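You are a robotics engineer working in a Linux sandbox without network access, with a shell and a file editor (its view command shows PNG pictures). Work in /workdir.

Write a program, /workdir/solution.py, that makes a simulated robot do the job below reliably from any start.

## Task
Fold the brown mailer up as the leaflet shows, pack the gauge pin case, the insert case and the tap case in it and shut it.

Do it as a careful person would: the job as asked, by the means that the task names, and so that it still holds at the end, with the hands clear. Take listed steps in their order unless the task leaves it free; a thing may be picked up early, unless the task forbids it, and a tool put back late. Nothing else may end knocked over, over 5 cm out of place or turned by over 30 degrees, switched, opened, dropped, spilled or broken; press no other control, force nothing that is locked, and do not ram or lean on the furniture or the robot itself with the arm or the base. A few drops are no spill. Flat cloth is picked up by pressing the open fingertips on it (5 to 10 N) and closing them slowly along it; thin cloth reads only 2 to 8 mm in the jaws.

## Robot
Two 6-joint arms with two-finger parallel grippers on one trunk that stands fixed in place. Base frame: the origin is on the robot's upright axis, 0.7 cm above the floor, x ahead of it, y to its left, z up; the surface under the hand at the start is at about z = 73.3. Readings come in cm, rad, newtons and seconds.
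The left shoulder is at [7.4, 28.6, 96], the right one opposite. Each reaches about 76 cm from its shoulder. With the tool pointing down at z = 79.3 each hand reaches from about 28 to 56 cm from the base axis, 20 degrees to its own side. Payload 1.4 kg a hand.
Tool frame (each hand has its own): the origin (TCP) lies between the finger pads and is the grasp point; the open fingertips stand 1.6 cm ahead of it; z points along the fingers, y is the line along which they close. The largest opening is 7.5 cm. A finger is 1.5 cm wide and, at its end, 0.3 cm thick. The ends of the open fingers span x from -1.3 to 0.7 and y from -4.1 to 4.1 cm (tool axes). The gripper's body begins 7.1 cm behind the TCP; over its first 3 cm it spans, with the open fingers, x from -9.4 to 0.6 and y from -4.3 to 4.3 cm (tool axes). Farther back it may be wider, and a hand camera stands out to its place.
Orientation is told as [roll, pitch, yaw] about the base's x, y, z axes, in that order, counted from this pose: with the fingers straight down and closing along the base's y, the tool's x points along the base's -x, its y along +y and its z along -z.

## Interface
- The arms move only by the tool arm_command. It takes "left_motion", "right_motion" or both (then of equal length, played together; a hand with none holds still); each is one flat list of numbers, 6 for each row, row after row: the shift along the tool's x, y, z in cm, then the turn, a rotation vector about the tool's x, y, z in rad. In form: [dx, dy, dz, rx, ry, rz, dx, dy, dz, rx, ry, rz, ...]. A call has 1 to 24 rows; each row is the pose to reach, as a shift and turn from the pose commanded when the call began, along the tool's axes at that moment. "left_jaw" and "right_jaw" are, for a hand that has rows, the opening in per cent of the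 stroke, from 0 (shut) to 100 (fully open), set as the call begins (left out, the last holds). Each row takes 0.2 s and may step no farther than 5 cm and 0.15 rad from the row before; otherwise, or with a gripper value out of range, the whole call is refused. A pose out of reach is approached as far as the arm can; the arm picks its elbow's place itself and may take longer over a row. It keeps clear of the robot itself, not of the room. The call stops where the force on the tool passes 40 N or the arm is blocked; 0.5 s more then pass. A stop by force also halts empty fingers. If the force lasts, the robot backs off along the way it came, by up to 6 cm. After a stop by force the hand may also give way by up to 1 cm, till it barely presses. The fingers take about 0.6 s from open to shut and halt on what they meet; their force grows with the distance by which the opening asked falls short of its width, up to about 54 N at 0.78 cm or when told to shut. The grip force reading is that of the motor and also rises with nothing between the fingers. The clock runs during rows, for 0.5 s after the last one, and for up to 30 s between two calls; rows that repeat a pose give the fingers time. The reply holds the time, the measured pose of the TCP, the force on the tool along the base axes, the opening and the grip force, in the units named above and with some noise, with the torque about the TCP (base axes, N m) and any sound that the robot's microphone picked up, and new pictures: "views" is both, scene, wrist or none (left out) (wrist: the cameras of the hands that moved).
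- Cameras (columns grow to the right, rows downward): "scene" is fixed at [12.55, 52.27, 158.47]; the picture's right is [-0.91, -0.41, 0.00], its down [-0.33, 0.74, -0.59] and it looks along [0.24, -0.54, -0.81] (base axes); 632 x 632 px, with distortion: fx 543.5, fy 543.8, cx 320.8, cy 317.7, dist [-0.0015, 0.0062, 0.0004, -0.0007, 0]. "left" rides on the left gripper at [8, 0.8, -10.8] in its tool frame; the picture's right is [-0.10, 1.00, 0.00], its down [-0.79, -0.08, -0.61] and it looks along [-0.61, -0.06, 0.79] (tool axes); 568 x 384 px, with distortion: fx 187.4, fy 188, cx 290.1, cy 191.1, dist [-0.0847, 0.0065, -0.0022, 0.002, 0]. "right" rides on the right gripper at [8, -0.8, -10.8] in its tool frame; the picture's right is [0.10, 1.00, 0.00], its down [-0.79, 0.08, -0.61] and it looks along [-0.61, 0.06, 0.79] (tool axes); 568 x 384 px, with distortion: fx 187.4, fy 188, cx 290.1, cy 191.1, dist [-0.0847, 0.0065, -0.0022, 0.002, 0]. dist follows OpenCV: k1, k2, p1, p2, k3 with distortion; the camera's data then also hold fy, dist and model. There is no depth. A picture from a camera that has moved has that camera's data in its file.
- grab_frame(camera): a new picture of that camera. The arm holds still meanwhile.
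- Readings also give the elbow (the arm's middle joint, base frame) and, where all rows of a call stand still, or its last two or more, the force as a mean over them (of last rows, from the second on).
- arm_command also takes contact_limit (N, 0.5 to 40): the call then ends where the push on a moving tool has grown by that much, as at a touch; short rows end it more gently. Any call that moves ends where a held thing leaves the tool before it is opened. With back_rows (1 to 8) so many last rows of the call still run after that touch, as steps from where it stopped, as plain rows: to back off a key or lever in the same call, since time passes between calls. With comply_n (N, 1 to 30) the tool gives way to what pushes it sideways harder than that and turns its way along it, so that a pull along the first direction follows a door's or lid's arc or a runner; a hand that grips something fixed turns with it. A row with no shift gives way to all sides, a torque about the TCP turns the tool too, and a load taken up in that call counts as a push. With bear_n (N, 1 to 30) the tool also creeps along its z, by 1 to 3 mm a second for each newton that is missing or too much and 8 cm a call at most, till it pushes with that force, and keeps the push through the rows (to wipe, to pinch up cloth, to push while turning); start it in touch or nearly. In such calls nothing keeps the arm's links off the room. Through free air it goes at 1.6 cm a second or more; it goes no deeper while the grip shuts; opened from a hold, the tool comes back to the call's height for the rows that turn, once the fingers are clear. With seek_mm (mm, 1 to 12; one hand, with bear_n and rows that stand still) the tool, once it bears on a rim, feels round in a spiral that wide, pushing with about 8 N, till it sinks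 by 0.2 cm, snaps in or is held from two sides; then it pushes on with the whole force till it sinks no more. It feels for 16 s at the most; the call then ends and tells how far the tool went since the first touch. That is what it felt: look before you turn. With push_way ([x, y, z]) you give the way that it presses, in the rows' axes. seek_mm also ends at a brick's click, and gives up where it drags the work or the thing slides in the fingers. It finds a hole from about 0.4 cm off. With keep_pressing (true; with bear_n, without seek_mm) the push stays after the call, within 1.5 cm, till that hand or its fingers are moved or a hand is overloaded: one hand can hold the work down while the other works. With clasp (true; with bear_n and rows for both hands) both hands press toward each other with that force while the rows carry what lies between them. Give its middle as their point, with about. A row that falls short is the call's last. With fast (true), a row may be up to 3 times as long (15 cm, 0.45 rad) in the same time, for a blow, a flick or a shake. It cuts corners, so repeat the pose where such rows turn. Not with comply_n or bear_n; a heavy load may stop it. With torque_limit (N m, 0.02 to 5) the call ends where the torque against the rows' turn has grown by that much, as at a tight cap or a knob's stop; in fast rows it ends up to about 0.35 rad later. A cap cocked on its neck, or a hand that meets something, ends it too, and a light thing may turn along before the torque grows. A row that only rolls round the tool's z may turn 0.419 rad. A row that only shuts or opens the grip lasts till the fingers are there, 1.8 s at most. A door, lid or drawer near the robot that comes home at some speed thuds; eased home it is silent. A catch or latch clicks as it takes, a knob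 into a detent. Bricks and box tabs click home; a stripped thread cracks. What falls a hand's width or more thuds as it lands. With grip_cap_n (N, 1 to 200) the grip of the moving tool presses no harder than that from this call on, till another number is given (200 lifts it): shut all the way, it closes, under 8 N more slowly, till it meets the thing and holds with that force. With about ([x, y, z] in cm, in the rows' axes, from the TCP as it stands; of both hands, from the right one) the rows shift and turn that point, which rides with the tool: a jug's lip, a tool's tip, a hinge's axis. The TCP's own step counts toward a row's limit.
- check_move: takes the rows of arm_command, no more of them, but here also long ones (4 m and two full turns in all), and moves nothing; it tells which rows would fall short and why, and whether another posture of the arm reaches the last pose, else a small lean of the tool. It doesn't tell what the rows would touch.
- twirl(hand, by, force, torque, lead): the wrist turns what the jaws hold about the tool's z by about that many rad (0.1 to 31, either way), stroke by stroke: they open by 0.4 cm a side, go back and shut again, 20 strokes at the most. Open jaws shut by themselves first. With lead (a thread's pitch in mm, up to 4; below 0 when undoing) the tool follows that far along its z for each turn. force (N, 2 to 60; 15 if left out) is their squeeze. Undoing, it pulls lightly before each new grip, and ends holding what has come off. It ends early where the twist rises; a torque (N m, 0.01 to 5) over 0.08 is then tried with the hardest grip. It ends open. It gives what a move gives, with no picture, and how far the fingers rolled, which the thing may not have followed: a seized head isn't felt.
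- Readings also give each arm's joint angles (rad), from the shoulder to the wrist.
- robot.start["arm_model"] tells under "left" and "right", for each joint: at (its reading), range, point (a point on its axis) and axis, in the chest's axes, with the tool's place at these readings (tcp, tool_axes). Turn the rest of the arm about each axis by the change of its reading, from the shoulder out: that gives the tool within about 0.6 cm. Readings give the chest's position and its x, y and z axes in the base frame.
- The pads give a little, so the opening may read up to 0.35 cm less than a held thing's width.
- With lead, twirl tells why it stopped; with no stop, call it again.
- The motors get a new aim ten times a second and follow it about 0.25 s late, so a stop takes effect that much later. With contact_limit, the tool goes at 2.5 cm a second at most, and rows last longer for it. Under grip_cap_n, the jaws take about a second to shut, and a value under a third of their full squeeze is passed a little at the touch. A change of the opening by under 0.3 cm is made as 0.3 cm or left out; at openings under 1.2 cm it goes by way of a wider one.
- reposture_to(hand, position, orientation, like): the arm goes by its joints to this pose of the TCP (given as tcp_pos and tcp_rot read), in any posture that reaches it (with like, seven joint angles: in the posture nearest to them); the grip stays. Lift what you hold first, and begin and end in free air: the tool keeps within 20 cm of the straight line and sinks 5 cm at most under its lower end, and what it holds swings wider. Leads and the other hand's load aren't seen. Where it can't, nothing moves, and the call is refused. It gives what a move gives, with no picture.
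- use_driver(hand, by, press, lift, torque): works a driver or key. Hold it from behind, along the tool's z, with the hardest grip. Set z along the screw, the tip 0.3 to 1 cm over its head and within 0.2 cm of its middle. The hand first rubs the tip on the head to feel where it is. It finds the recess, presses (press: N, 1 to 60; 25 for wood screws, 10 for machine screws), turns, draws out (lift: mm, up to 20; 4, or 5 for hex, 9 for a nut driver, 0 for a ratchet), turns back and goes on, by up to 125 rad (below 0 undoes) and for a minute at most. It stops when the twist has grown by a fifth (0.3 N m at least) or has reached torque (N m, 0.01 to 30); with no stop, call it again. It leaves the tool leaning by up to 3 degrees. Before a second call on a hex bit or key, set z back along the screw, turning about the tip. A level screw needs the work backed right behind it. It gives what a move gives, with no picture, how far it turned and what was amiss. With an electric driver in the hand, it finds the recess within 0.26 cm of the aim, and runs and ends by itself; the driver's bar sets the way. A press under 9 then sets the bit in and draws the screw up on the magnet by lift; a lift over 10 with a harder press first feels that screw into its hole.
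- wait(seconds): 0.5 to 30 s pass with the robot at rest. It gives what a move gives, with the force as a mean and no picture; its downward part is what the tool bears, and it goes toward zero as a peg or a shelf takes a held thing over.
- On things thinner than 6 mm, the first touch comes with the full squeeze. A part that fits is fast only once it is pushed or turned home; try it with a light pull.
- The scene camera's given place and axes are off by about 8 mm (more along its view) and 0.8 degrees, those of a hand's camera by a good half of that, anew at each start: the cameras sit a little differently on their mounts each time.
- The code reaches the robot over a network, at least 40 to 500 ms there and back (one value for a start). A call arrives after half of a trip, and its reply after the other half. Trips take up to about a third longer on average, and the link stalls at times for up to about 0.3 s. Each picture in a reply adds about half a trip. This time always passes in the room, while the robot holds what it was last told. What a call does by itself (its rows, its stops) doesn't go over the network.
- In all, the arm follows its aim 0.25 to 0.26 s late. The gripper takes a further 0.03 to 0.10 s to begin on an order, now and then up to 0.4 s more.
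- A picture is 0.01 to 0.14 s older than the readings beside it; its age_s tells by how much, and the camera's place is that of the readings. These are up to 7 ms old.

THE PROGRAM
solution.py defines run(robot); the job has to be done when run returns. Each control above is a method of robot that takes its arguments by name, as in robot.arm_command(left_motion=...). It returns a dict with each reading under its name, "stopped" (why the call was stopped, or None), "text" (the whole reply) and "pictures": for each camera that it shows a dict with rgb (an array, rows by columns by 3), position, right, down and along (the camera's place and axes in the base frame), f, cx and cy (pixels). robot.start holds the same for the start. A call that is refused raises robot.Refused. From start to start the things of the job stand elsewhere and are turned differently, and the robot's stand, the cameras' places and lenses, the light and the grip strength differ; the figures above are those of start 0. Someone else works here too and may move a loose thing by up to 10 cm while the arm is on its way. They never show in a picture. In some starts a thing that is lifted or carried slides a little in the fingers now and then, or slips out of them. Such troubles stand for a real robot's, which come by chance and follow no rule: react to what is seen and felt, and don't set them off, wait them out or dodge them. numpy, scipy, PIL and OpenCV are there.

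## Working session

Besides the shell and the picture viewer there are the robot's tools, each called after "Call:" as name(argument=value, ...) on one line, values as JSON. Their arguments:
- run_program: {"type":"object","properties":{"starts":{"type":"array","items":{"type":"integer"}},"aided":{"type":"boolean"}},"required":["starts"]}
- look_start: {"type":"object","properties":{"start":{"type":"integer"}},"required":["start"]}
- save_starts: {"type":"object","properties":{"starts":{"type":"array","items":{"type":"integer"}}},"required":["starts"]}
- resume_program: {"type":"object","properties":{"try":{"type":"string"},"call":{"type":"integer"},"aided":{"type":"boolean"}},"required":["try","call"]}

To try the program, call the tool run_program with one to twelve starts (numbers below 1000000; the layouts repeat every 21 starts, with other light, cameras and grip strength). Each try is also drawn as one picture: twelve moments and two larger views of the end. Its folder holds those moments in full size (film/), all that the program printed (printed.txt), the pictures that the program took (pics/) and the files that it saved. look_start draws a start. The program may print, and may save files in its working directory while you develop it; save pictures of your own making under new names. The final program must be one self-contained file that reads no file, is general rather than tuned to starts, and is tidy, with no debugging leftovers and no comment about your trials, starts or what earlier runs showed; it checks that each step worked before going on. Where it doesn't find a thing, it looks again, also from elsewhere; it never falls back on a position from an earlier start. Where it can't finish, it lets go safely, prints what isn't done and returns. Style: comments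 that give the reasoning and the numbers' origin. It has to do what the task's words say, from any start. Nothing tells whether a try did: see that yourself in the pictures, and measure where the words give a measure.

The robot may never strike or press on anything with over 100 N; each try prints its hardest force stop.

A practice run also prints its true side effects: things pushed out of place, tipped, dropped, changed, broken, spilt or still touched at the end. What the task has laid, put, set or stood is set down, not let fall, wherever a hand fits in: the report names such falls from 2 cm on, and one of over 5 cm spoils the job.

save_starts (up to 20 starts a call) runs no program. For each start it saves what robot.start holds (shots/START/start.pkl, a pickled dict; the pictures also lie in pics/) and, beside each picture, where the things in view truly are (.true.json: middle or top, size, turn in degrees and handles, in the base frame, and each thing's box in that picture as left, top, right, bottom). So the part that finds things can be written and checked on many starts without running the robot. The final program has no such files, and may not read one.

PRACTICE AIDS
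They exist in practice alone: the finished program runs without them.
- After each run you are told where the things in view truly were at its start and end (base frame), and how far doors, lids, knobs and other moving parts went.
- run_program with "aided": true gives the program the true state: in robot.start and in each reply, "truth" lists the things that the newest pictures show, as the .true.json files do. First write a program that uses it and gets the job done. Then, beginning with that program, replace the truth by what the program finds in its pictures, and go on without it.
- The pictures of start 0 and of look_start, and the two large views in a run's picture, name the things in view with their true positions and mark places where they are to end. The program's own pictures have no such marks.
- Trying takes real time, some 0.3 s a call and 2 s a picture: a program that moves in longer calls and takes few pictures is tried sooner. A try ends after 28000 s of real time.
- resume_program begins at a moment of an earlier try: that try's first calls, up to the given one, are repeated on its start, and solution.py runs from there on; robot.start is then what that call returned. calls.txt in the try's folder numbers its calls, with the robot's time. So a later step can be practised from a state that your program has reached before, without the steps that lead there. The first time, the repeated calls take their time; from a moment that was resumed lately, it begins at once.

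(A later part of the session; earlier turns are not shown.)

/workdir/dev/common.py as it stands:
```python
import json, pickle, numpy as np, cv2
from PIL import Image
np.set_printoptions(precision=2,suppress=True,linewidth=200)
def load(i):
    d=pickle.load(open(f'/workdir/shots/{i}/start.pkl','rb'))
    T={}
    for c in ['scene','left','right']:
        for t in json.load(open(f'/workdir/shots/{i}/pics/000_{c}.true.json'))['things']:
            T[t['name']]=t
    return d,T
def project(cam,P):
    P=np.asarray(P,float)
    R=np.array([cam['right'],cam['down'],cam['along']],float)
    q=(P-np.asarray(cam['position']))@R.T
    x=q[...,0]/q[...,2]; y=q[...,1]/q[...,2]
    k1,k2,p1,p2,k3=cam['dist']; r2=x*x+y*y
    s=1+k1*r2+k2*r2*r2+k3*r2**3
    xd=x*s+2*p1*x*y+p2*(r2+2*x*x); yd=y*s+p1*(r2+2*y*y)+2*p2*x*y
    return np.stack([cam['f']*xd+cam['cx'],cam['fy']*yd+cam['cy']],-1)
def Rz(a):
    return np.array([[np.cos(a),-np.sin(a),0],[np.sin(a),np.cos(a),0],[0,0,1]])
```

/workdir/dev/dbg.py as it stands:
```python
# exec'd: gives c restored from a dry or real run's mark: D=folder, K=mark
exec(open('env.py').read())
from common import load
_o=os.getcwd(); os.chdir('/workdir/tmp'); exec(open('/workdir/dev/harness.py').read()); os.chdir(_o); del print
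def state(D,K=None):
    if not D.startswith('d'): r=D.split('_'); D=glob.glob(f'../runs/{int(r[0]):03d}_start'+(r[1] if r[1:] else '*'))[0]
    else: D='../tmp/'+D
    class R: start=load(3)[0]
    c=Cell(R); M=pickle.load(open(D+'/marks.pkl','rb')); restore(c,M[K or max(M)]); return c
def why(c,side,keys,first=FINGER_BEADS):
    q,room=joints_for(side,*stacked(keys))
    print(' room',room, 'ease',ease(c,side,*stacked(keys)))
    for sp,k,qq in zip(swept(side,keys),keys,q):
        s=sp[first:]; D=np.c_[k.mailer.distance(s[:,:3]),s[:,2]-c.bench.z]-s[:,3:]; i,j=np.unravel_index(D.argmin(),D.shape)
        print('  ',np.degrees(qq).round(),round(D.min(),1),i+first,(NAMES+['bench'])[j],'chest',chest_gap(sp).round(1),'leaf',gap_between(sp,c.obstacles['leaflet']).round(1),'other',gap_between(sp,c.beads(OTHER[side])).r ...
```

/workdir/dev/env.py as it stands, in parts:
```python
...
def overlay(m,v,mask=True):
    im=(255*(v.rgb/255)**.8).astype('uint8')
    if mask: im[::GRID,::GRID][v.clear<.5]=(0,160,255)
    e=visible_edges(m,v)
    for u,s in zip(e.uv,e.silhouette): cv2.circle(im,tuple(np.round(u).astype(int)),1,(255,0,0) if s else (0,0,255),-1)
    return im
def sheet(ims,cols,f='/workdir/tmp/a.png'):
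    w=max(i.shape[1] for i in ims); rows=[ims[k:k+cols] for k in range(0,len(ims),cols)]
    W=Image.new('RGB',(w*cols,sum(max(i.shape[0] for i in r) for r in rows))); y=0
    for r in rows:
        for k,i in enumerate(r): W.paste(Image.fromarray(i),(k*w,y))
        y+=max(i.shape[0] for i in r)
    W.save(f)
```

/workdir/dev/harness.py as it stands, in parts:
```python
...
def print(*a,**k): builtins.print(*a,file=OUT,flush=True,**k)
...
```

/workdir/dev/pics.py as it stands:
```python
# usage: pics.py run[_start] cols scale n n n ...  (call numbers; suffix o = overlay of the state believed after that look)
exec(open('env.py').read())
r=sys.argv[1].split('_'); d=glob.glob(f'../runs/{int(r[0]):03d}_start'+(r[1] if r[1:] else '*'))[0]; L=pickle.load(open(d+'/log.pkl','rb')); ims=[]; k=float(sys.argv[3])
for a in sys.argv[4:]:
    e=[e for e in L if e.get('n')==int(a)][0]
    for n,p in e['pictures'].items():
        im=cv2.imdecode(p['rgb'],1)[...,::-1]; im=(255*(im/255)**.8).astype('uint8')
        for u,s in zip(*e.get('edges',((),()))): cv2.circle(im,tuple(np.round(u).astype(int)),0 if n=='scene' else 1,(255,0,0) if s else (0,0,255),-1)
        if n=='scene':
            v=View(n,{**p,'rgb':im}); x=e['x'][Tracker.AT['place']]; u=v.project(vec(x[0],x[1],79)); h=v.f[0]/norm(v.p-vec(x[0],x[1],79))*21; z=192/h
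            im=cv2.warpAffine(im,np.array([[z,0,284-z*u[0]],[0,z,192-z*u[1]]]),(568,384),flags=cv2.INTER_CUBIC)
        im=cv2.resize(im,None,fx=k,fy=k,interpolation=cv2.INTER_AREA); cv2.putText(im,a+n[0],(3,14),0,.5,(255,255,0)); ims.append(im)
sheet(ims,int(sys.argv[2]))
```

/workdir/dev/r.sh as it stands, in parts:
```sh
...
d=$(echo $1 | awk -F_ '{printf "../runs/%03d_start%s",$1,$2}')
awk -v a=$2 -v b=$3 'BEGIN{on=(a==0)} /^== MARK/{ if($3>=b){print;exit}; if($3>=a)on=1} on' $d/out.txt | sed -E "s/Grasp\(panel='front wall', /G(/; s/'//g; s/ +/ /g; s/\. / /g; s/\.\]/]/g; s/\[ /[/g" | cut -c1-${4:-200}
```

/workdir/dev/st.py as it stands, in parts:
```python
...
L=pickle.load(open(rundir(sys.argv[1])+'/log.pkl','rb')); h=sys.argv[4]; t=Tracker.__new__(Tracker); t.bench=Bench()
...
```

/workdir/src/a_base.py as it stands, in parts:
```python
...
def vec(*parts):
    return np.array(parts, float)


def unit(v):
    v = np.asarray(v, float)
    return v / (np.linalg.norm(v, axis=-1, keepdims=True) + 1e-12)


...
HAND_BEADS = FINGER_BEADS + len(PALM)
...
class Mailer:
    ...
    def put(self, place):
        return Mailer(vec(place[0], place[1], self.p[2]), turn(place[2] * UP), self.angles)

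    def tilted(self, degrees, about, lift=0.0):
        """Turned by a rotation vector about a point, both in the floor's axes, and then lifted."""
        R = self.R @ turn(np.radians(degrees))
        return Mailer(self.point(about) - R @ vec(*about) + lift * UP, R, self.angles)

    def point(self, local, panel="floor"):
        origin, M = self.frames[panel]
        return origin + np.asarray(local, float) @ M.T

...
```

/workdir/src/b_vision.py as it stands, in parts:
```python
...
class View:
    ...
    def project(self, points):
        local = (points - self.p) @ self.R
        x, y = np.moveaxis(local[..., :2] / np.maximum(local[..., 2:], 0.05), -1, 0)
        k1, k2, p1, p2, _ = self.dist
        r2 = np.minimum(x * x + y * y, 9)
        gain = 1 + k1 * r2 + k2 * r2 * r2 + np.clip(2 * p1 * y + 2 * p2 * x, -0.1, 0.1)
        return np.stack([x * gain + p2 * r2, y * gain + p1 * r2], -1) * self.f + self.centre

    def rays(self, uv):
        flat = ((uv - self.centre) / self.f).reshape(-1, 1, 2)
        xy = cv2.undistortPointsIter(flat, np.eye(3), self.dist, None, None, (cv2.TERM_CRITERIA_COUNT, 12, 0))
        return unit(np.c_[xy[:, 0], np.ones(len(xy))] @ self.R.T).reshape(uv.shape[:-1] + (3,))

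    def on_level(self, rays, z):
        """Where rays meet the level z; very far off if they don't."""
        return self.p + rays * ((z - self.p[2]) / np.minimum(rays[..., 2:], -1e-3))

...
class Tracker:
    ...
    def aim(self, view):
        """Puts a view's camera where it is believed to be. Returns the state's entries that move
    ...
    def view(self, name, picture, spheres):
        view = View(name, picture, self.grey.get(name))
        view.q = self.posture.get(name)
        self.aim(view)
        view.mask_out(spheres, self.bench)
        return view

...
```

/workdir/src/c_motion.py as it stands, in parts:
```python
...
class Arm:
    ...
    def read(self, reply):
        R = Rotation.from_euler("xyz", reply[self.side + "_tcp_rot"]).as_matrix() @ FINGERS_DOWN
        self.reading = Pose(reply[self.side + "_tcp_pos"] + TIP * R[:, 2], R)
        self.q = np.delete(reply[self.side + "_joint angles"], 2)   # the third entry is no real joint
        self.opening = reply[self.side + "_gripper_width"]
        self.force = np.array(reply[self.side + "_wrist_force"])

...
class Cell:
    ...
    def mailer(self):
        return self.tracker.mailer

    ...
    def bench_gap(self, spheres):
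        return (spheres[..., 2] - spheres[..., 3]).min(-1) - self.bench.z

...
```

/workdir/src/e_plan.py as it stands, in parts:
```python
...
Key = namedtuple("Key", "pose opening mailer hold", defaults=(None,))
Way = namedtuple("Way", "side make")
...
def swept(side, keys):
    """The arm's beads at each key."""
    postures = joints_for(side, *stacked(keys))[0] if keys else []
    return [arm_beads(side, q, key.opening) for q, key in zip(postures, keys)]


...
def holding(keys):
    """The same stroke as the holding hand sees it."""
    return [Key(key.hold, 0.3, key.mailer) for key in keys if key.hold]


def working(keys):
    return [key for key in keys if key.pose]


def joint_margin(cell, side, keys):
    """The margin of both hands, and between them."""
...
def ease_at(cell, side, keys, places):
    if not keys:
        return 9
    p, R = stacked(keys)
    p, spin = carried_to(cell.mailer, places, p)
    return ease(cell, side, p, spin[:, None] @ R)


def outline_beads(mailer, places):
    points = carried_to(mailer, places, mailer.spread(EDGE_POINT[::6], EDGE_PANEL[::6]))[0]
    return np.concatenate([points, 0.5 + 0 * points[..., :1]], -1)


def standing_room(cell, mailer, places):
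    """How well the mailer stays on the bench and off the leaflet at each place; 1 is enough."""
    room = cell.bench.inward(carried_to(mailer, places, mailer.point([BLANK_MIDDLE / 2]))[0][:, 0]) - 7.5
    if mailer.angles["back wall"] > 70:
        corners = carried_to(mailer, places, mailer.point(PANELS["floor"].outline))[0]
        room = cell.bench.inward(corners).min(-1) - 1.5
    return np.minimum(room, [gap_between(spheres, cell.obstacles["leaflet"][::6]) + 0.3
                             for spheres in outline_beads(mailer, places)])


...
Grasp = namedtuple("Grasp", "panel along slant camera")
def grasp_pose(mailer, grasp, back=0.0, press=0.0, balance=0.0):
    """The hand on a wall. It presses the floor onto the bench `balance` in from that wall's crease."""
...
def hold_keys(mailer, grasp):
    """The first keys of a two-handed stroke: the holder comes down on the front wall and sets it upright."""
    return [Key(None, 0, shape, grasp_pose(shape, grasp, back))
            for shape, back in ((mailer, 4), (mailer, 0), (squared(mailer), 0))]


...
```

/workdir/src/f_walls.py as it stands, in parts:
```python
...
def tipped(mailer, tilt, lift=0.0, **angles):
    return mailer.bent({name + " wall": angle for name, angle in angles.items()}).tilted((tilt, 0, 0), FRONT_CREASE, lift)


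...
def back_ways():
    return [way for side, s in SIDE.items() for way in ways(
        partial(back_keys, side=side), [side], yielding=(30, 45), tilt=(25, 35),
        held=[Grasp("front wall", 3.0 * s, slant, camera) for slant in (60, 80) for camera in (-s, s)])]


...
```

```bash
cd /workdir/dev; cat > pl.py <<'E'
# pl.py run_start a b : lists pictures
import pickle,sys
r=sys.argv[1].split('_'); L=pickle.load(open(f'../runs/{int(r[0]):03d}_start{r[1]}/log.pkl','rb'))
print(*[f"{e['n']}{list(e['pictures'])[0][0]}" for e in L[1:] if e['pictures'] and int(sys.argv[2])<=e['n']<=int(sys.argv[3])])
E
python3 pl.py 49_5 190 320; python3 pl.py 49_0 470 502; cat st.py; python3 st.py 49_5 205 220 left
```

```text
190r 191s 201l 202r 203s 206l 207r 208s 219l 224l 225r 226s 232l 233r 234s 245l 246r 247s 251l 252r 253s 266l 271l 272r 273s 280l 281r 282s 292l 293r 294s 298l 299r 300s 311l 316l 317r 318s
470l 471r 472s 478l 479r 480s 483l 484r 485s 500r 502r
# st.py run from to hand : readings in the mailer's believed frame
exec(open('logs.py').read())
L=pickle.load(open(rundir(sys.argv[1])+'/log.pkl','rb')); h=sys.argv[4]; t=Tracker.__new__(Tracker); t.bench=Bench()
t.x=[e for e in L if 'x' in e][0]['x']; t.refresh()
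for e in L[1:]:
    if 'x' in e: t.x=e['x']; t.refresh()
    if int(sys.argv[2])<=e['n']<=int(sys.argv[3]):
        if 'x' in e: print(e['n'],*e['pictures'],end='; '); continue
        M=t.mailer; c=chain(h,rq(e,h)+t.offset(h)); print(e['n'],e['time_s'],((c.p-M.p)@M.R).round(1),(c.R[:,2]@M.R).round(2),'F',(e[h+'_wrist_force']@M.R).round(),'T',(e[h+'_torque']@M.R*100).round(),e[h+'_gripper_width'],rq(e,h))
205 339.4 [-16.4 -11.6   3.5] [ 0.64 -0.01 -0.77] F [-2. -4.  1.] T [-2. -3. -6.] 5.34 [ 0.19  0.43  2.23  0.38  0.91 -1.45]
206 left; 207 right; 208 scene; 209 340.8 [-15.9 -11.3   3.5] [ 0.64 -0.01 -0.77] F [-1. -5.  1.] T [4. 8. 4.] 5.34 [ 0.19  0.43  2.23  0.37  0.91 -1.44]
210 341.7 [-16.  -11.2   3.6] [ 0.65 -0.01 -0.76] F [ 1. -4.  1.] T [-8. 11. 10.] 5.34 [ 0.19  0.43  2.23  0.37  0.9  -1.44]
211 342.8 [-15.8 -11.2   3.5] [ 0.65 -0.01 -0.76] F [-2. -4.  2.] T [ 3.  6. -5.] 5.34 [ 0.19  0.43  2.23  0.36  0.9  -1.44]
212 347.3 [-9.  -6.3  1.7] [ 0.73 -0.02 -0.69] F [-7. -0.  4.] T [ 5. 11. 12.] 5.34 [ 0.3   0.67  1.99  0.24  0.82 -1.21]
213 348.3 [-8.9 -6.3  1.7] [ 0.73 -0.01 -0.69] F [-7. -5.  2.] T [-3. -1.  8.] 5.34 [ 0.3   0.67  1.99  0.23  0.82 -1.19]
214 349.3 [-8.9 -6.3  1.6] [ 0.73 -0.02 -0.69] F [-5. -5.  2.] T [-10.   6.  20.] 5.34 [ 0.3   0.67  1.99  0.23  0.82 -1.2 ]
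215 350.3 [-8.8 -6.1  1.8] [ 0.73 -0.01 -0.69] F [-6. -3. -2.] T [-3.  4. 19.] 5.34 [ 0.31  0.67  1.98  0.24  0.82 -1.21]
216 351.3 [-8.8 -6.1  1.8] [ 0.73 -0.01 -0.69] F [-4. -1. -3.] T [-11.   6.  16.] 5.34 [ 0.31  0.67  1.98  0.24  0.82 -1.21]
217 352.6 [-8.4 -5.8  1.9] [ 0.74 -0.03 -0.67] F [-4. -8.  4.] T [11. -5. 18.] 3.46 [ 0.31  0.68  1.96  0.26  0.8  -1.22]
218 368.2 [-7.7 -5.5  2.4] [ 0.76 -0.03 -0.65] F [-2. -6.  3.] T [-3.  4.  4.] 1.9 [ 0.31  0.68  1.95  0.24  0.76 -1.23]
219 left; 220 370.9 [-15.7  -5.2   4.8] [ 0.73 -0.   -0.69] F [ 1. -1. -3.] T [ 2. 10.  8.] 5.3 [ 0.12  0.59  1.95  0.53  0.78 -1.53]
```

```bash
cd /workdir/dev; python3 pics.py 49_5 3 0.8 206 207 219 251 266 311
```

```text
(no output)
```

View /workdir/tmp/a.png

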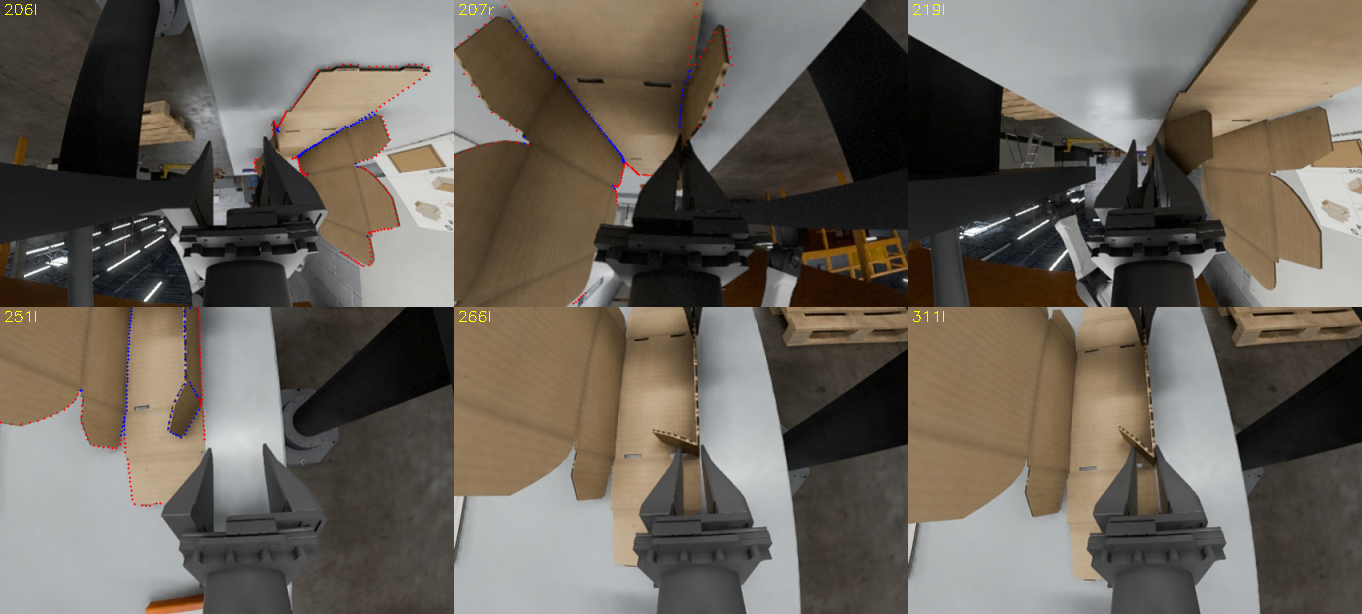

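```bash
cd /workdir/dev; python3 st.py 49_0 485 500 right | cut -c1-100;  python3 st.py 49_0 486 498 left | cut -c1-100; cat logs.py; cat > t.py <<'E'
exec(open('dbg.py').read())
for r in ('49_7','49_0','49_5','49_11'):
    c=state(r,21); L=c.obstacles['leaflet']; print(r,L[::6,:2].min(0),L[::6,:2].max(0),c.bench.edge)
c=state('49_7',21); L=pickle.load(open('../runs/049_start7/log.pkl','rb')); e=[e for e in L[1:] if 'scene' in e['pictures']][0]; p=e['pictures']['scene']
v=c.tracker.view('scene',{**p,'rgb':cv2.imdecode(p['rgb'],1)[...,::-1]},np.array([[0,0,0,1.]])); c.tracker.aim(v)
im=overlay(c.mailer,v,False)
for u in v.project(c.obstacles['leaflet'][::6,:3]-[3,0,0]): cv2.circle(im,tuple(np.int32(u)),2,(0,255,0),-1)
sheet([im],1)
c=state('49_7',99); print(c.mailer.angles['back wall'],c.mailer.angles['front wall'])
P=np.array([(x,y,np.radians(a)) for x,y,a in [(42,-16,-40),(42,16,-140),(44,-16,-30),(44,0,-140),(44,0,-40),(46,0,-150),(46,0,-30),(46,-8,-150),(46,8,-30)]])
print(standing_room(c,c.mailer,P)); print(np.array([max(joint_margin(c,w.side,w.make(c.mailer.put(p))) for w in back_ways()) for p in P]))
E
python3 t.py
```

```text
485 scene; 486 746.4 [24.4 -0.7  1.8] [-0.73  0.42 -0.55] F [-1. -1.  2.] T [ 0. -1.  3.] 0.0 [-0.48
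487 747.4 [24.5 -0.8  1.7] [-0.72  0.42 -0.55] F [ 2.  2. -2.] T [ 7. 10.  1.] 0.0 [-0.48  0.8   1.9
488 748.4 [24.4 -1.2  1.5] [-0.72  0.41 -0.56] F [ 2.  4. -2.] T [3. 9. 2.] 0.0 [-0.48  0.8   1.97  
489 749.5 [24.4 -1.2  1.6] [-0.72  0.42 -0.56] F [ 3.  5. -3.] T [1. 7. 2.] 0.0 [-0.48  0.79  1.98  
490 750.5 [24.5 -1.1  1.7] [-0.71  0.42 -0.56] F [ 2.  4. -3.] T [-3. 11. -2.] 0.0 [-0.48  0.79  1.9
491 751.7 [24.5 -1.1  1.7] [-0.71  0.42 -0.56] F [ 3.  3. -3.] T [-3.  9.  1.] 0.0 [-0.48  0.79  1.9
492 752.8 [24.5 -1.1  1.7] [-0.71  0.42 -0.56] F [ 1.  5. -3.] T [-0.  8.  0.] 0.0 [-0.48  0.79  1.9
493 753.9 [24.5 -1.1  1.7] [-0.71  0.42 -0.56] F [ 2.  4. -3.] T [-2. 12. -1.] 0.0 [-0.48  0.79  1.9
494 754.9 [24.5 -1.1  1.7] [-0.71  0.42 -0.56] F [ 2.  3. -4.] T [-5.  7.  2.] 0.0 [-0.48  0.79  1.9
495 755.9 [24.5 -1.1  1.7] [-0.71  0.42 -0.56] F [ 3.  4. -3.] T [-2.  9. -5.] 0.0 [-0.48  0.79  1.9
496 757.9 [18.8 -1.5  1.3] [-0.72  0.42 -0.56] F [ 3.  3. -4.] T [-1.  6.  7.] 0.0 [-0.33  0.72  2.1
497 759.1 [18.7 -1.8  2.8] [-0.72  0.41 -0.57] F [ 2.  2. -4.] T [7. 2. 5.] 0.0 [-0.33  0.67  2.19 -
498 764.6 [ 9.3 -0.9  9.6] [-0.22  0.44 -0.87] F [ 3. -6.  0.] T [7. 6. 9.] 0.0 [0.27 0.23 2.18 0.13
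499 766.0 [ 8.4 -0.8  9.6] [-0.14  0.45 -0.88] F [ 2. -4.  1.] T [3. 2. 6.] 0.0 [0.34 0.26 2.13 0.18
500 right; 
486 746.4 [-5.3 -5.4  3.4] [ 0.7   0.   -0.71] F [-3. -4.  2.] T [ 9. -5. -0.] 0.24 [ 0.6   0.63  1.
487 747.4 [-5.3 -5.4  3.4] [ 0.7   0.   -0.71] F [-4. -4.  2.] T [ 9. -6. -2.] 0.24 [ 0.6   0.63  1.
488 748.4 [-5.3 -5.4  3.4] [ 0.7   0.   -0.71] F [-3. -4.  2.] T [ 7. -2. -1.] 0.24 [ 0.6   0.63  1.
489 749.5 [-5.3 -5.4  3.4] [ 0.7   0.   -0.71] F [-3. -4.  2.] T [ 8. -6. -2.] 0.24 [ 0.6   0.63  1.
490 750.5 [-5.3 -5.4  3.4] [ 0.7   0.   -0.71] F [-3. -4.  2.] T [ 5. -7. -1.] 0.24 [ 0.6   0.63  1.
491 751.7 [-6.  -5.4  4. ] [ 0.8   0.01 -0.6 ] F [ 2.  3. -3.] T [-5. 16.  3.] 0.24 [ 0.54  0.61  2.
492 752.8 [-5.5 -5.5  4.3] [ 0.82 -0.   -0.58] F [ 1. -0.  2.] T [-9. 12.  9.] 0.27 [ 0.54  0.62  2.
493 753.9 [-5.5 -5.4  4.3] [ 0.81 -0.   -0.58] F [-2. -5.  2.] T [ -3. -20.   2.] 0.24 [ 0.54  0.62 
494 754.9 [-5.4 -5.4  4.4] [ 0.81 -0.   -0.58] F [0. 1. 3.] T [ -8. -11.  -8.] 0.24 [ 0.54  0.62  2.
495 755.9 [-5.6 -5.4  4.3] [ 0.81  0.   -0.58] F [1. 0. 2.] T [ -8. -17.  -9.] 0.24 [ 0.54  0.62  2.
496 757.9 [-5.6 -5.4  4.3] [ 0.81  0.   -0.58] F [0. 0. 3.] T [-15. -16. -12.] 0.24 [ 0.54  0.62  2.
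497 759.1 [-3.7 -4.7  5.2] [ 0.76  0.   -0.65] F [-4. -4.  5.] T [ -8. -63.  -8.] 0.27 [ 0.6   0.62 
498 764.6 [-3.7 -4.8  5.2] [ 0.76  0.   -0.65] F [-3. -5.  5.] T [ -6. -63.  -5.] 0.24 [ 0.6   0.62 
exec(open('env.py').read())
import zlib,types
sys.modules['solmod']=types.ModuleType('solmod'); sys.modules['solmod'].Case=Case
def short(n): return ''.join(w[0] for w in n.split()).upper() if n!='lid' else 'LID'
def rundir(r):
    r=r.split('_'); return glob.glob(f'/workdir/runs/{int(r[0]):03d}_start'+(r[1] if r[1:] else '*'))[0]
def looks(run,least=3):
    """yields (call, tracker at the state before the look, views, truth)"""
    d=rundir(run); L=pickle.load(open(d+'/log.pkl','rb')); M=pickle.load(open(d+'/marks.pkl','rb')); S=pickle.loads(zlib.decompress(M[min(M)]))
    T={}; grp=[]
    for e in L+[{}]:
        if 'x' in e: grp.append(e)
        elif grp:
            if len(grp)>=least:
                t=Tracker.__new__(Tracker); t.__dict__.update(S['tr']); t.bench=Bench(); t.bench.__dict__.update(S['bench']); g=grp[0]; t.x,t.P=g['x'].copy(),g['P'].copy(); t.refresh()
                t.posture={h:rq(g,h) for h in SIDE}; V=[]
                for g in grp[:3]: V+=mkviews(t,dict(g,pictures={n:dict(p,rgb=cv2.imdecode(p['rgb'],1)[...,::-1].copy()) for n,p in g['pictures'].items()}))
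                yield grp[0]['n'],t,V,T
            grp=[]
        for x in e.get('truth') or []: T[x['name'].replace('brown mailer ','')]=dict(x,n=e.get('n',0))
49_7 [ 65. -30.] [87. 37.] 16.0
49_0 [ 70. -19.] [85. 26.] 21.0
49_5 [ 83. -24.] [87. 18.] 33.0
49_11 [83.  0.] [87. 28.] 32.5
-0.0541350204150254 88.268559078523
[-1.59 -2.33 -1.17 -2.55 -2.53 -2.68 -2.77 -2.18 -2.98]
[1.86 1.86 0.94 0.94 0.94 2.63 2.63 2.09 2.09]
```

View /workdir/tmp/a.png

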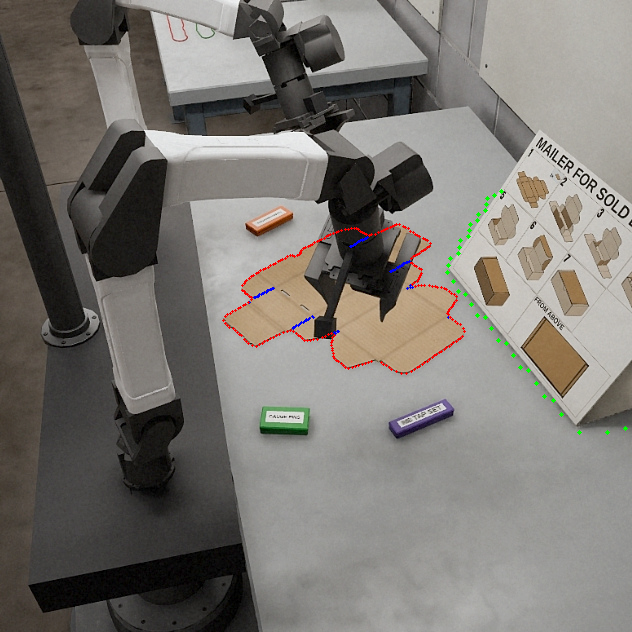

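```bash
cd /workdir/dev; cat > t.py <<'E'
exec(open('dbg.py').read())
c=state('49_7',99); print(c.obstacles['leaflet'][::6,:2][:16].astype(int).tolist())
m=c.mailer.put(vec(40,8,np.radians(-140)))
W=[w for w in back_ways() if w.side=='right']; w=max(W,key=lambda w:joint_margin(c,w.side,w.make(c.mailer.put(vec(44,8,np.radians(-140)))))); print(w.make.keywords)
k=w.make(m); why(c,'right',working(k)); why(c,'left',holding(k)); b=[x for x in working(k) if x.hold]; print(list(map(gap_between, swept('right', b), swept('left', holding(b)))))
E
python3 t.py
```

```text
[[65, 7], [65, 10], [65, 13], [66, 0], [66, 3], [66, 6], [66, 15], [67, -7], [67, -4], [67, -1], [67, 17], [68, -14], [68, -11], [68, -8], [69, -21], [69, -18]]
{'side': 'right', 'yielding': 30, 'tilt': 25, 'held': Grasp(panel='front wall', along=-3.0, slant=80, camera=1)}
 room [0.29 0.46 0.52 0.53 0.52 0.51 0.51 0.47 0.47 0.5  0.56 0.66 0.77 0.47 0.36] ease -2.7118468446064297
   [ -2.  19. 139.  -7.  19.  10.] 8.1 41 right lid wing chest 5.0 leaf 26.2 other 32.2
   [ 13.  29. 141. -44.  28.  38.] 0.5 41 right lid wing chest 6.4 leaf 23.4 other 24.7
   [ 23.  17. 145. -33.  48.  25.] 0.5 41 right lid wing chest 4.3 leaf 26.6 other 23.5
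   [ 22.  20. 145. -33.  50.  19.] 0.5 41 right lid wing chest 5.1 leaf 26.0 other 24.8
   [ 22.  23. 145. -35.  53.  15.] 0.5 41 right lid wing chest 5.8 leaf 25.6 other 25.9
   [ 23.  26. 146. -39.  56.  13.] 0.5 41 right lid wing chest 6.5 leaf 25.5 other 26.8
   [ 25.  29. 146. -42.  59.  12.] 0.5 41 right lid wing chest 7.0 leaf 25.4 other 26.8
   [ 34.  23. 148. -39.  76.   7.] 0.5 41 right lid wing chest 5.9 leaf 27.8 other 23.9
   [ 44.  21. 148. -37.  94.   2.] 0.5 41 right lid wing chest 5.1 leaf 29.2 other 21.3
   [ 51.  22. 146. -35. 104. -10.] 0.5 41 right lid wing chest 4.6 leaf 29.5 other 18.8
   [ 58.  25. 143. -31. 114. -21.] 0.7 41 right lid wing chest 2.4 leaf 29.8 other 16.7
   [ 64.  30. 137. -25. 124. -30.] 1.0 41 right lid wing chest 0.2 leaf 30.1 other 15.5
   [ 68.  37. 129. -16. 134. -38.] 1.0 45 right lid wing chest -1.7 leaf 30.3 other 12.2
   [ 43.  21. 148. -37.  91.   3.] 0.5 41 right lid wing chest 5.1 leaf 28.5 other 21.1
   [ 43.   9. 154. -31.  91.   3.] 4.2 40 right lid wing chest 1.9 leaf 31.5 other 23.6
 room [ 0.82  0.95  0.91 -0.09 -0.09  0.29] ease -0.8500908519954531
   [ 25.  25. 108.  41.  98.  64.] 9.5 38 front wall chest 11.8 leaf 18.7 other 22.8
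   [ 24.  31. 110.  33.  98.  64.] 5.4 38 front wall chest 12.0 leaf 17.2 other 24.3
   [ 24.  32. 108.  36.  99.  64.] 5.4 38 front wall chest 12.3 leaf 16.7 other 23.8
   [ -2.  45. 164. -93.  52.  69.] 5.3 42 bench chest -0.5 leaf 25.9 other 38.1
   [ -2.  45. 164. -93.  52.  69.] 5.3 42 bench chest -0.5 leaf 25.9 other 38.1
   [  6.  32. 158. -56.  66.  60.] 4.5 42 bench chest 4.0 leaf 24.7 other 36.5
[np.float64(30.08129574861903), np.float64(22.101983092402083), np.float64(19.40116907576226)]
```

```bash
cd /workdir/dev; cat > t.py <<'E'
exec(open('dbg.py').read())
c=state('49_7',99); c.obstacles['leaflet']=np.zeros((0,4)); M=c.mailer
_t=twist_keys
twist_keys=lambda m,n,g,s,y:_t(m,n,g,s,0,120)
P=np.array(list(itertools.product(np.arange(28,48,2.),np.arange(-24,25,8.),np.radians(np.arange(-200,-89,10)))))
ext=outline_beads(M,P)[...,0].max(1)
best={}
for tilt in (15,25,35):
 for sl in (45,60,80,110,130):
  for al in (-3,3):
   for cam in (1,-1):
    w=Way('right',partial(back_keys,side='right',tilt=tilt,yielding=0,held=Grasp('front wall',al,sl,cam)))
    k=w.make(M); e=np.minimum(ease_at(c,'right',working(k),P),ease_at(c,'left',holding(k),P)); row=[]
    for y in np.arange(-24,25,8.):
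        for i in np.argsort(ext):
            if P[i,1]==y and e[i]>1.3 and joint_margin(c,'right',w.make(M.put(P[i])))>1.3: row.append(f'{ext[i]:.0f}({P[i,0]:.0f},{np.degrees(P[i,2]):.0f})'); break
        else: row.append('-')
    if any(r!='-' and int(r[:2])<62 for r in row): print(tilt,sl,al,cam,*row)
E
python3 t.py
```

```text
(no output)
```

```bash
cd /workdir/dev; sed -i 's/<62/<64/' t.py; cat >> t.py <<'E'
w=Way('right',partial(back_keys,side='right',tilt=15,yielding=0,held=Grasp('front wall',-3,45,1)))
for nm,h,f in (('worker','right',working),('holder','left',holding)):
    e=ease_at(c,h,f(w.make(M)),P).reshape(10,7,12); print(nm)
    for x,r in zip(range(28,48,2),e): print(x,' '.join(''.join('.' if v<0 else str(int(min(v,3))) for v in q) for q in r))
E
python3 t.py
```

```text
worker
28 ............ ............ ............ ............ ............ ............ ............
30 ............ ............ ............ ............ ............ ............ ............
32 ............ ............ ............ ............ ............ ............ ............
34 ............ ............ ............ ............ ............ ............ .........1..
36 ............ ............ ............ ............ ............ ........0... ........01..
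38 ............ ............ ............ ............ ............ ........1... ........10..
40 ............ ............ ............ ............ .......0.... .......11... .......11...
42 ............ ............ ............ ......0..... ......01.... ......011... ......021...
44 ............ ............ .....0...... .....01..... .....011.... .....0211... .....0231...
46 ............ ............ .....1...... .....11..... .....211.... .....1310... .....1321...
holder
28 ............ ............ ............ ............ ............ ............ ............
30 ............ ............ ............ ............ ............ ............ ............
32 0........... 0........... 0........... 0........... 0........... 0........... 0...........
34 20.......... 20.......... 20.......... 20.......... 20.......... 20.......... 20..........
36 3210........ 3210........ 321......... 321......... 321......... 321......... 3210........
38 331......... 3332........ 3321........ 3310........ 332......... 3330........ 3332........
40 220......... 33331....... 33320....... 3321........ 3331........ 3332........ 33330.......
42 110......... 333321...... 333320...... 33311....... 33310....... 33330....... 33331.......
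44 00.......... 333320...... 33333100.... 333210...... 33320....... 33331....... 333330......
46 ............ 33331....... 33333320.... 33332200.... 333310..0... 333320...0.. 333331......
```

```bash
cd /workdir/dev; cat > t.py <<'E'
exec(open('dbg.py').read())
c=state('49_7',99); c.obstacles['leaflet']=np.zeros((0,4)); M=c.mailer
P=np.array(list(itertools.product(np.arange(30,48,3.),np.arange(-24,25,12.),np.radians(np.arange(-270,90,15)))))
def mp(nm,h,keys):
    e=ease_at(c,h,keys,P).reshape(6,5,24); print(nm,'bench',min(c.bench_gap(s[:HAND_BEADS]) for s in swept(h,keys)).round(1))
    for x,r in zip(range(30,48,3),e): print(x,' '.join(''.join('.' if v<0 else str(int(min(v,3))) for v in q) for q in r))
print('  ',' '.join(['|     |     |     |     ']*5),'-270,-180,-90,0')
g=Grasp('right back ear',12.5,42,1)
mp('twist60-120','right',twist_keys(M,'back wall',g,60,0,120))
mp('twist60-154','right',twist_keys(M,'back wall',g,60,45,154))
s=M.tilted(-18*unit((15,21.5,0)),(-22,5,0)); print(s.point((12.5,8.8,0))[2]-M.p[2])
mp('diag','right',[Key(grasp_pose(s,g,b),3,s) for b in (6,0)])
s=tipped(M,25,5); mp('tip','right',[Key(grasp_pose(s,g,b),3,s) for b in (6,0)])
E
python3 t.py
```

```text
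   |     |     |     |      |     |     |     |      |     |     |     |      |     |     |     |      |     |     |     |      -270,-180,-90,0
twist60-120 bench 2.6
30 ........................ ............1........... ............20.......... ............21.......... ............3...........
33 ........................ ...........11........... ...........03........... ...........03........... ...........13...........
36 ..........0............. ...........2............ ...........13........... ..........023........... ..........030...........
39 ..........2............. ..........03............ ..........031........... ..........131........... ..........23............
42 .........02............. ..........12............ .........023............ .........133............ .........233............
45 .........21............. ........0130............ ........1233............ ........1333............ ........1332............
twist60-154 bench 2.6
30 ........................ ........................ ............0........... ............2........... ............2...........
33 ........................ ........................ ...........0............ ...........02........... ...........03...........
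36 ........................ ........................ ...........2............ ...........32........... ...........30...........
39 ........................ ..........1............. ..........22............ ..........231........... ..........23............
42 ........00.............. .........11............. .........231............ .........233............ .........233............
45 ........11.............. ........121............. ........1331............ ........1333............ ........1332............
8.064249853722458
diag bench 1.8
30 ........................ ........................ .........0.............. ..........0............. ..........1.............
33 ........................ ........................ ........................ ........................ ..........1.............
36 ........................ ........................ ........................ ........................ ..........1.............
39 ........................ ........................ ........................ .........1.............. .........01.............
42 ........................ ........................ ........................ .........0.............. .........20.............
45 ........................ ........................ ........0............... .........0.............. .........30.............
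tip bench 9.4
30 ........................ ........................ ..........0............. ..........20............ ..........32............
33 ........................ ........................ .........00............. .........02............. .........032............
36 ........................ ........................ .........2.............. .........32............. .........331............
39 ........................ ........................ .........2.............. .........32............. .........33.............
42 ........................ ........1............... ........12.............. ........132............. ........133.............
45 .......0................ ........2............... ........22.............. ........332............. ........333.............
```

```bash
cd /workdir/dev; cat > t.py <<'E'
exec(open('dbg.py').read())
c=state('49_7',99); c.obstacles['leaflet']=np.zeros((0,4)); M=c.mailer
xs=np.arange(32,47,2.); ys=np.arange(0,33,8.); yw=np.arange(-190,-99,10)
P=np.array(list(itertools.product(xs,ys,np.radians(yw))))
def E(keys): return np.minimum(ease_at(c,'right',working(keys),P),ease_at(c,'left',holding(keys),P))
def mp(nm,*es):
    print(nm)
    for i,x in enumerate(xs): print(int(x),'   '.join(' '.join(''.join('.' if v<0 else str(int(min(v,3))) for v in q) for q in e.reshape(len(xs),len(ys),-1)[i]) for e in es))
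g=Grasp('right back ear',12.5,42,1)
for held in (Grasp('front wall',-3,80,1),Grasp('front wall',-6,80,1),Grasp('front wall',-6,60,-1),Grasp('front wall',-6,110,1)):
  def K(s,bs=(0,)): return [Key(grasp_pose(s,g,b),3,s,grasp_pose(s,held)) for b in bs]
  sh=E(K(tipped(M,25,5,front=46),(8,0)))
  dn=E(K(tipped(M,45,front=105))+twist_keys(M,'back wall',g,60,45,154))
  mp(str(held[1:]),sh,dn)
mp('start',E(hold_keys(M,Grasp('front wall',-3,80,1))),E(hold_keys(M,Grasp('front wall',-6,110,1))))
E
python3 t.py
```

```text
(-3, 80, 1)
32 .......... .......... .......... .......... ..........   .......... .......... .......... .......... ..........
34 .......... .......... .......... .......... ..........   .......... .......... .......... .......... ..........
36 .......... .......... .......... .......... ..........   .......... ........1. ........11 ........10 ........11
38 .......... .......... .......... .....0.... .....0....   .......10. .......12. .......111 .......111 .......130
40 .......... .......... .....0.... .....2.... .....20...   .....0130. .....01330 .....01322 .....01321 ......133.
42 ....0..... ....00.... ....01.... ....03.... ....032...   .....2331. .....23330 .....23331 .....2333. ......132.
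44 ....20.... ....21.... ....23.... ....230... ....233...   ....03331. ....03333. ....03333. ....03333. ......131.
46 ....21.... ....31.... ....330... ....332... ....3331..   ....23331. ....23333. ....23333. ....03332. ......02..
(-6, 80, 1)
32 .......... .......... .......... .......... ..........   .......... .......... .......... .......... ..........
34 .......... .......... .......... .......... ..........   ........0. ........0. ........00 ........00 ........00
36 .......... .......... .......... .......... ..........   ........0. ........20 ........10 ........10 ........21
38 .......... .......... .....1.... .....1.... .....10...   .......11. .......130 .......121 .......121 .......130
40 .......... .....0.... .....2.... .....30... .....321..   .....0131. .....01331 .....01322 .....01331 ......133.
42 ....00.... ....01.... ....03.... ....031... ....0331..   .....2332. .....23331 .....23331 .....2333. ......132.
44 ....21.... ....22.... ....231... ....233... ....2332..   ....03332. ....03333. ....03333. ....03333. ......131.
46 ....220... ....320... ....332... ....3330.. ....3333..   ....23332. ....23333. ....23333. ....03332. ......02..
(-6, 60, -1)
32 .......... .......... .......... .......... ..........   .......... .......... .......... .......... ..........
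34 .......... .......... .......... .......... ..........   ........00 ........00 .........0 .......... ..........
36 .......... .......... .......... .......... ..........   ........21 ........21 .........1 .......... ..........
38 .......... .......... .......... .......... ..........   .......131 .......132 .........1 .......... ..........
40 ......0... .......... .......... .......... ..........   ......1330 .......032 .........2 .......... ..........
42 ......1... .......... .......... .......... ..........   ......033. .......031 .........1 .......... ..........
44 ......0... .......... .......... .......... ..........   ......032. .......03. ........0. .......... ..........
46 ......0... .......... .......... .......... ..........   ......032. .......03. ........0. .......... ..........
(-6, 110, 1)
32 .......... .......... .......... .......... ......10..   .......... .......... .......... .......... ..........
34 .......... .......... .......... .......... ......10..   ........00 ........00 ........00 ........00 ........00
36 ......0... ......0... ......0... ......0... ......10..   ........21 ........21 ........22 ........22 ........21
38 .....11... .....12... .....120.. .....120.. ......11..   .......131 .......132 .......133 .......133 .......130
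40 .....21... .....220.. .....332.. .....232.. ......13..   .....01330 .....01332 .....01333 .....01331 ......133.
42 ....021... ....0220.. ....0332.. .....233.. ......13..   .....2333. .....23331 .....23331 .....2333. ......132.
44 ....220... ....222... ....2332.. .....232.. ......13..   ....03332. ....03333. ....03333. ....03333. ......131.
46 ....220... ....322... ....3322.. .....232.. ......13..   ....23332. ....23333. ....23333. ....03332. ......02..
start
32 33333331.. 333333331. 3333333332 3333333333 3333333333   ..13333331 0123333333 1123333333 1223333333 1122233333
34 333333320. 333333332. 3333333332 3333333333 3333333333   ..02333331 .012333333 0122333333 0112333333 0111223333
36 333333320. 3333333320 3333333332 3333333333 3333333333   ...1333332 ..02333333 .012333333 .011233333 ..00123333
38 333333330. 3333333320 3333333333 3333333333 3333333333   ...0233332 ...1233333 ..01233333 ...0123333 ....012333
40 333333331. 3333333331 3333333333 3333333333 3333333333   ....133332 ....133333 ...0133333 ....123333 .....02333
42 333333331. 3333333331 3333333333 3333333333 3333333333   .....23332 ....023333 ....023333 .....12333 ......1233
44 333333331. 3333333331 3333333333 3333333333 3333333333   .....13333 .....13333 .....13333 .....02333 ......0133
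46 2333333320 3333333331 3333333333 3333333333 3333333333   ......2333 .....02333 .....02333 ......1233 .......123
```

```bash
cd /workdir/dev; cat > sides.py <<'E'
import re,sys,glob
for r in sys.argv[1:]:
  for d in sorted(glob.glob(f'../runs/{int(r):03d}_*')):
    L=open(d+'/out.txt').read().split('\n')
    tv=lambda l,k:(re.search(r' '+k+r'=\S+/(\S+)',l) or [0,'-'])[1]
    for i,l in enumerate(L):
        if l.startswith('  side'):
            S=l.split()[1][0].upper(); p=[x for x in L[:i] if x.startswith('  >>')][-1]; o=f"{d[8:]} {p.split()[1]} {S} FW{tv(p,'FW')} BW{tv(p,'BW')} E{tv(p,S+'FE')},{tv(p,S+'BE')}:"
            for x in L[i+1:]:
                if x.startswith(('==','TROUBLE')): break
                if 'click' in x: o+=' CLICK'
                if x.startswith('  >>') and len(o)<150: o+=f" {tv(x,S+'WT')}/{tv(x,S+'IW')}"
            print(o.replace('?',''))
E
python3 sides.py 49; cat > ears.py <<'E'
import re,sys,glob
for r in sys.argv[1:]:
  for d in sorted(glob.glob(f'../runs/{int(r):03d}_*')):
    L=open(d+'/out.txt').read().split('\n')
    tv=lambda l,k:(re.search(r' '+k+r'=(\S+)',l) or [0,'-'])[1]
    for i,l in enumerate(L):
        if l.startswith('  ear'):
            S=l.split()[1][0].upper()+l.split()[3][1].upper()+'E'; o=f"{d[8:]} {S} cam{l.split()[7]} h{re.search('slant=(.*),',l)[1]}"
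            for x in L[i+1:]:
                if x.startswith(('==','TROUBLE')): o+=' @'+x.split()[2][:5]; break
                if ' over ' in x: o+=' '+re.sub(r' +',' ',re.search(r'err \[.*?\]',x)[0]+re.search(r' F \[.*?\]',x)[0])
                if x.startswith('  >>'): o+=' '+(tv(x,S).split('/')[-1] if 'squeezed' in x else tv(x,S)+' FW'+tv(x,'FW')+' BW'+tv(x,'BW'))
            print(o.replace('?',''))
E
python3 ears.py 49;  cat > t.py <<'E'
exec(open('dbg.py').read())
c=state('49_7',21); L=pickle.load(open('../runs/049_start7/log.pkl','rb')); e=[e for e in L[1:] if 'scene' in e['pictures']][0]; p=e['pictures']['scene']
v=c.tracker.view('scene',{**p,'rgb':cv2.imdecode(p['rgb'],1)[...,::-1]},np.array([[0,0,0,1.]])); c.tracker.aim(v)
a,b=v.on_level(v.rays(np.array([[447,268],[577,423.]])),c.bench.z); r=v.rays(np.array([[541,131.]]))[0]; n=unit(b-a); print(a,b,v.p+r*((a-v.p)@n)/(r@n))
E
python3 t.py
```

```text
049_start0 399 L FW89 BW84 E85,90: 7/6 74/60 72/79 70/100 73/107 61/99 64/106 78/102 75/104 75/104 CLICK 82/99 80/99 80/99 80/99
049_start0 464 R FW90 BW88 E85,87: 0/0 0/0 0/0 0/0 0/0 0/0 0/0 0/0 0/0 0/0 0/0 0/0 0/0 -/-
049_start0 531 R FW90 BW88 E85,86: 7/6 99/32 99/48 85/79 CLICK 85/96 85/94 85/94 85/94
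049_start11 520 L FW90 BW82 E91,84: 8/6 69/66 72/79 70/100 74/106 61/99 66/106 78/102 72/106 72/107 CLICK 80/100 79/100 79/100 79/100
049_start11 586 R FW90 BW88 E92,84: 5/4 99/28 99/43 94/68 CLICK 87/94 88/92 88/92 88/92
049_start5 476 L FW90 BW83 E82,90: 9/7 54/85 48/106 49/116 58/122 47/111 50/121 60/119 48/111 51/120 64/115 49/110 34/72 34/72
049_start5 545 L FW90 BW81 E87,89: 36/80 43/100 49/108 52/118 71/109 52/106 56/115 CLICK 81/100 78/101 78/101 78/101
049_start5 606 R FW91 BW88 E92,88: 9/7 99/31 99/52 89/75 CLICK 83/98 84/95 84/95 84/95
049_start0 LFE cam-1, h60 err [0.1 0.1 0.2] F [-3. -4. 2.] 145 88/85 FW90/90 BW84/84 @232
049_start0 LBE cam1, h60 err [ 0. -0. 0.1] F [-0. -6. 4.] 151 90/90 FW89/89 BW85/85 @274
049_start0 RFE cam1, h60 err [-0. -0.2 0.1] F [3. 1. 5.] 144 79/85 FW91/91 BW83/84 @348
049_start0 RBE cam1, h60 err [-0.1 0.1 0.2] F [-1. -3. -0.] 146 81/87 FW89/89 BW79/84 @399
049_start11 LFE cam1, h60 err [0.1 0. 0.2] F [-2. 0. 3.] 152 82/91 FW88/88 BW84/84 @298
049_start11 LBE cam1, h60 err [-0.1 0.1 -0.1] F [ 1. -8. 3.] 144 88/84 FW90/90 BW81/81 @370
049_start11 RFE cam-1, h60 err [0.1 0.2 0.1] F [ 2. -2. 3.] 152 64/91 FW92/91 BW81/81 @411
049_start11 RFE cam-1, h60 err [ 0.1 -0. -0.1] F [ 2. -2. 2.] 156 76/93 FW91/91 BW81/81 @446
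049_start11 RBE cam1, h60 @['car
049_start11 RBE cam1, h60 err [-0.1 -0.2 0. ] F [-0. 2. -1.] 142 82/85 FW91/90 BW80/82 @520
049_start5 LFE cam-1, h60 err [-1.7 -0.9 -1.1] F [-4. -1. -3.] 33 32/33 FW87/88 BW83/83 @226
049_start5 LFE cam1, h60 err [-2. 1.1 -0.2] F [-10. 1. 8.] 115 62/68 FW90/91 BW81/81 @273
049_start5 LFE cam1, h60 err [-2.2 1.2 -0.4] F [-9. -1. 7.] 138 74/82 FW89/90 BW80/80 @318
049_start5 LBE cam1, h60 err [ 0. -0.1 -0.1] F [-2. -9. 3.] 150 91/90 FW91/91 BW76/76 @385
049_start5 RFE cam-1, h60 err [ 0.1 -0.1 -0.1] F [ 2. -2. -3.] 154 85/92 FW90/90 BW76/76 @428
049_start5 RBE cam1, h60 err [-0.1 -0.2 -0.1] F [ 1. -5. 2.] 149 83/88 FW90/90 BW74/83 @476
[62.37 14.31 73.76] [ 68.41 -27.22  73.76] [78.31 16.64 99.23]
```

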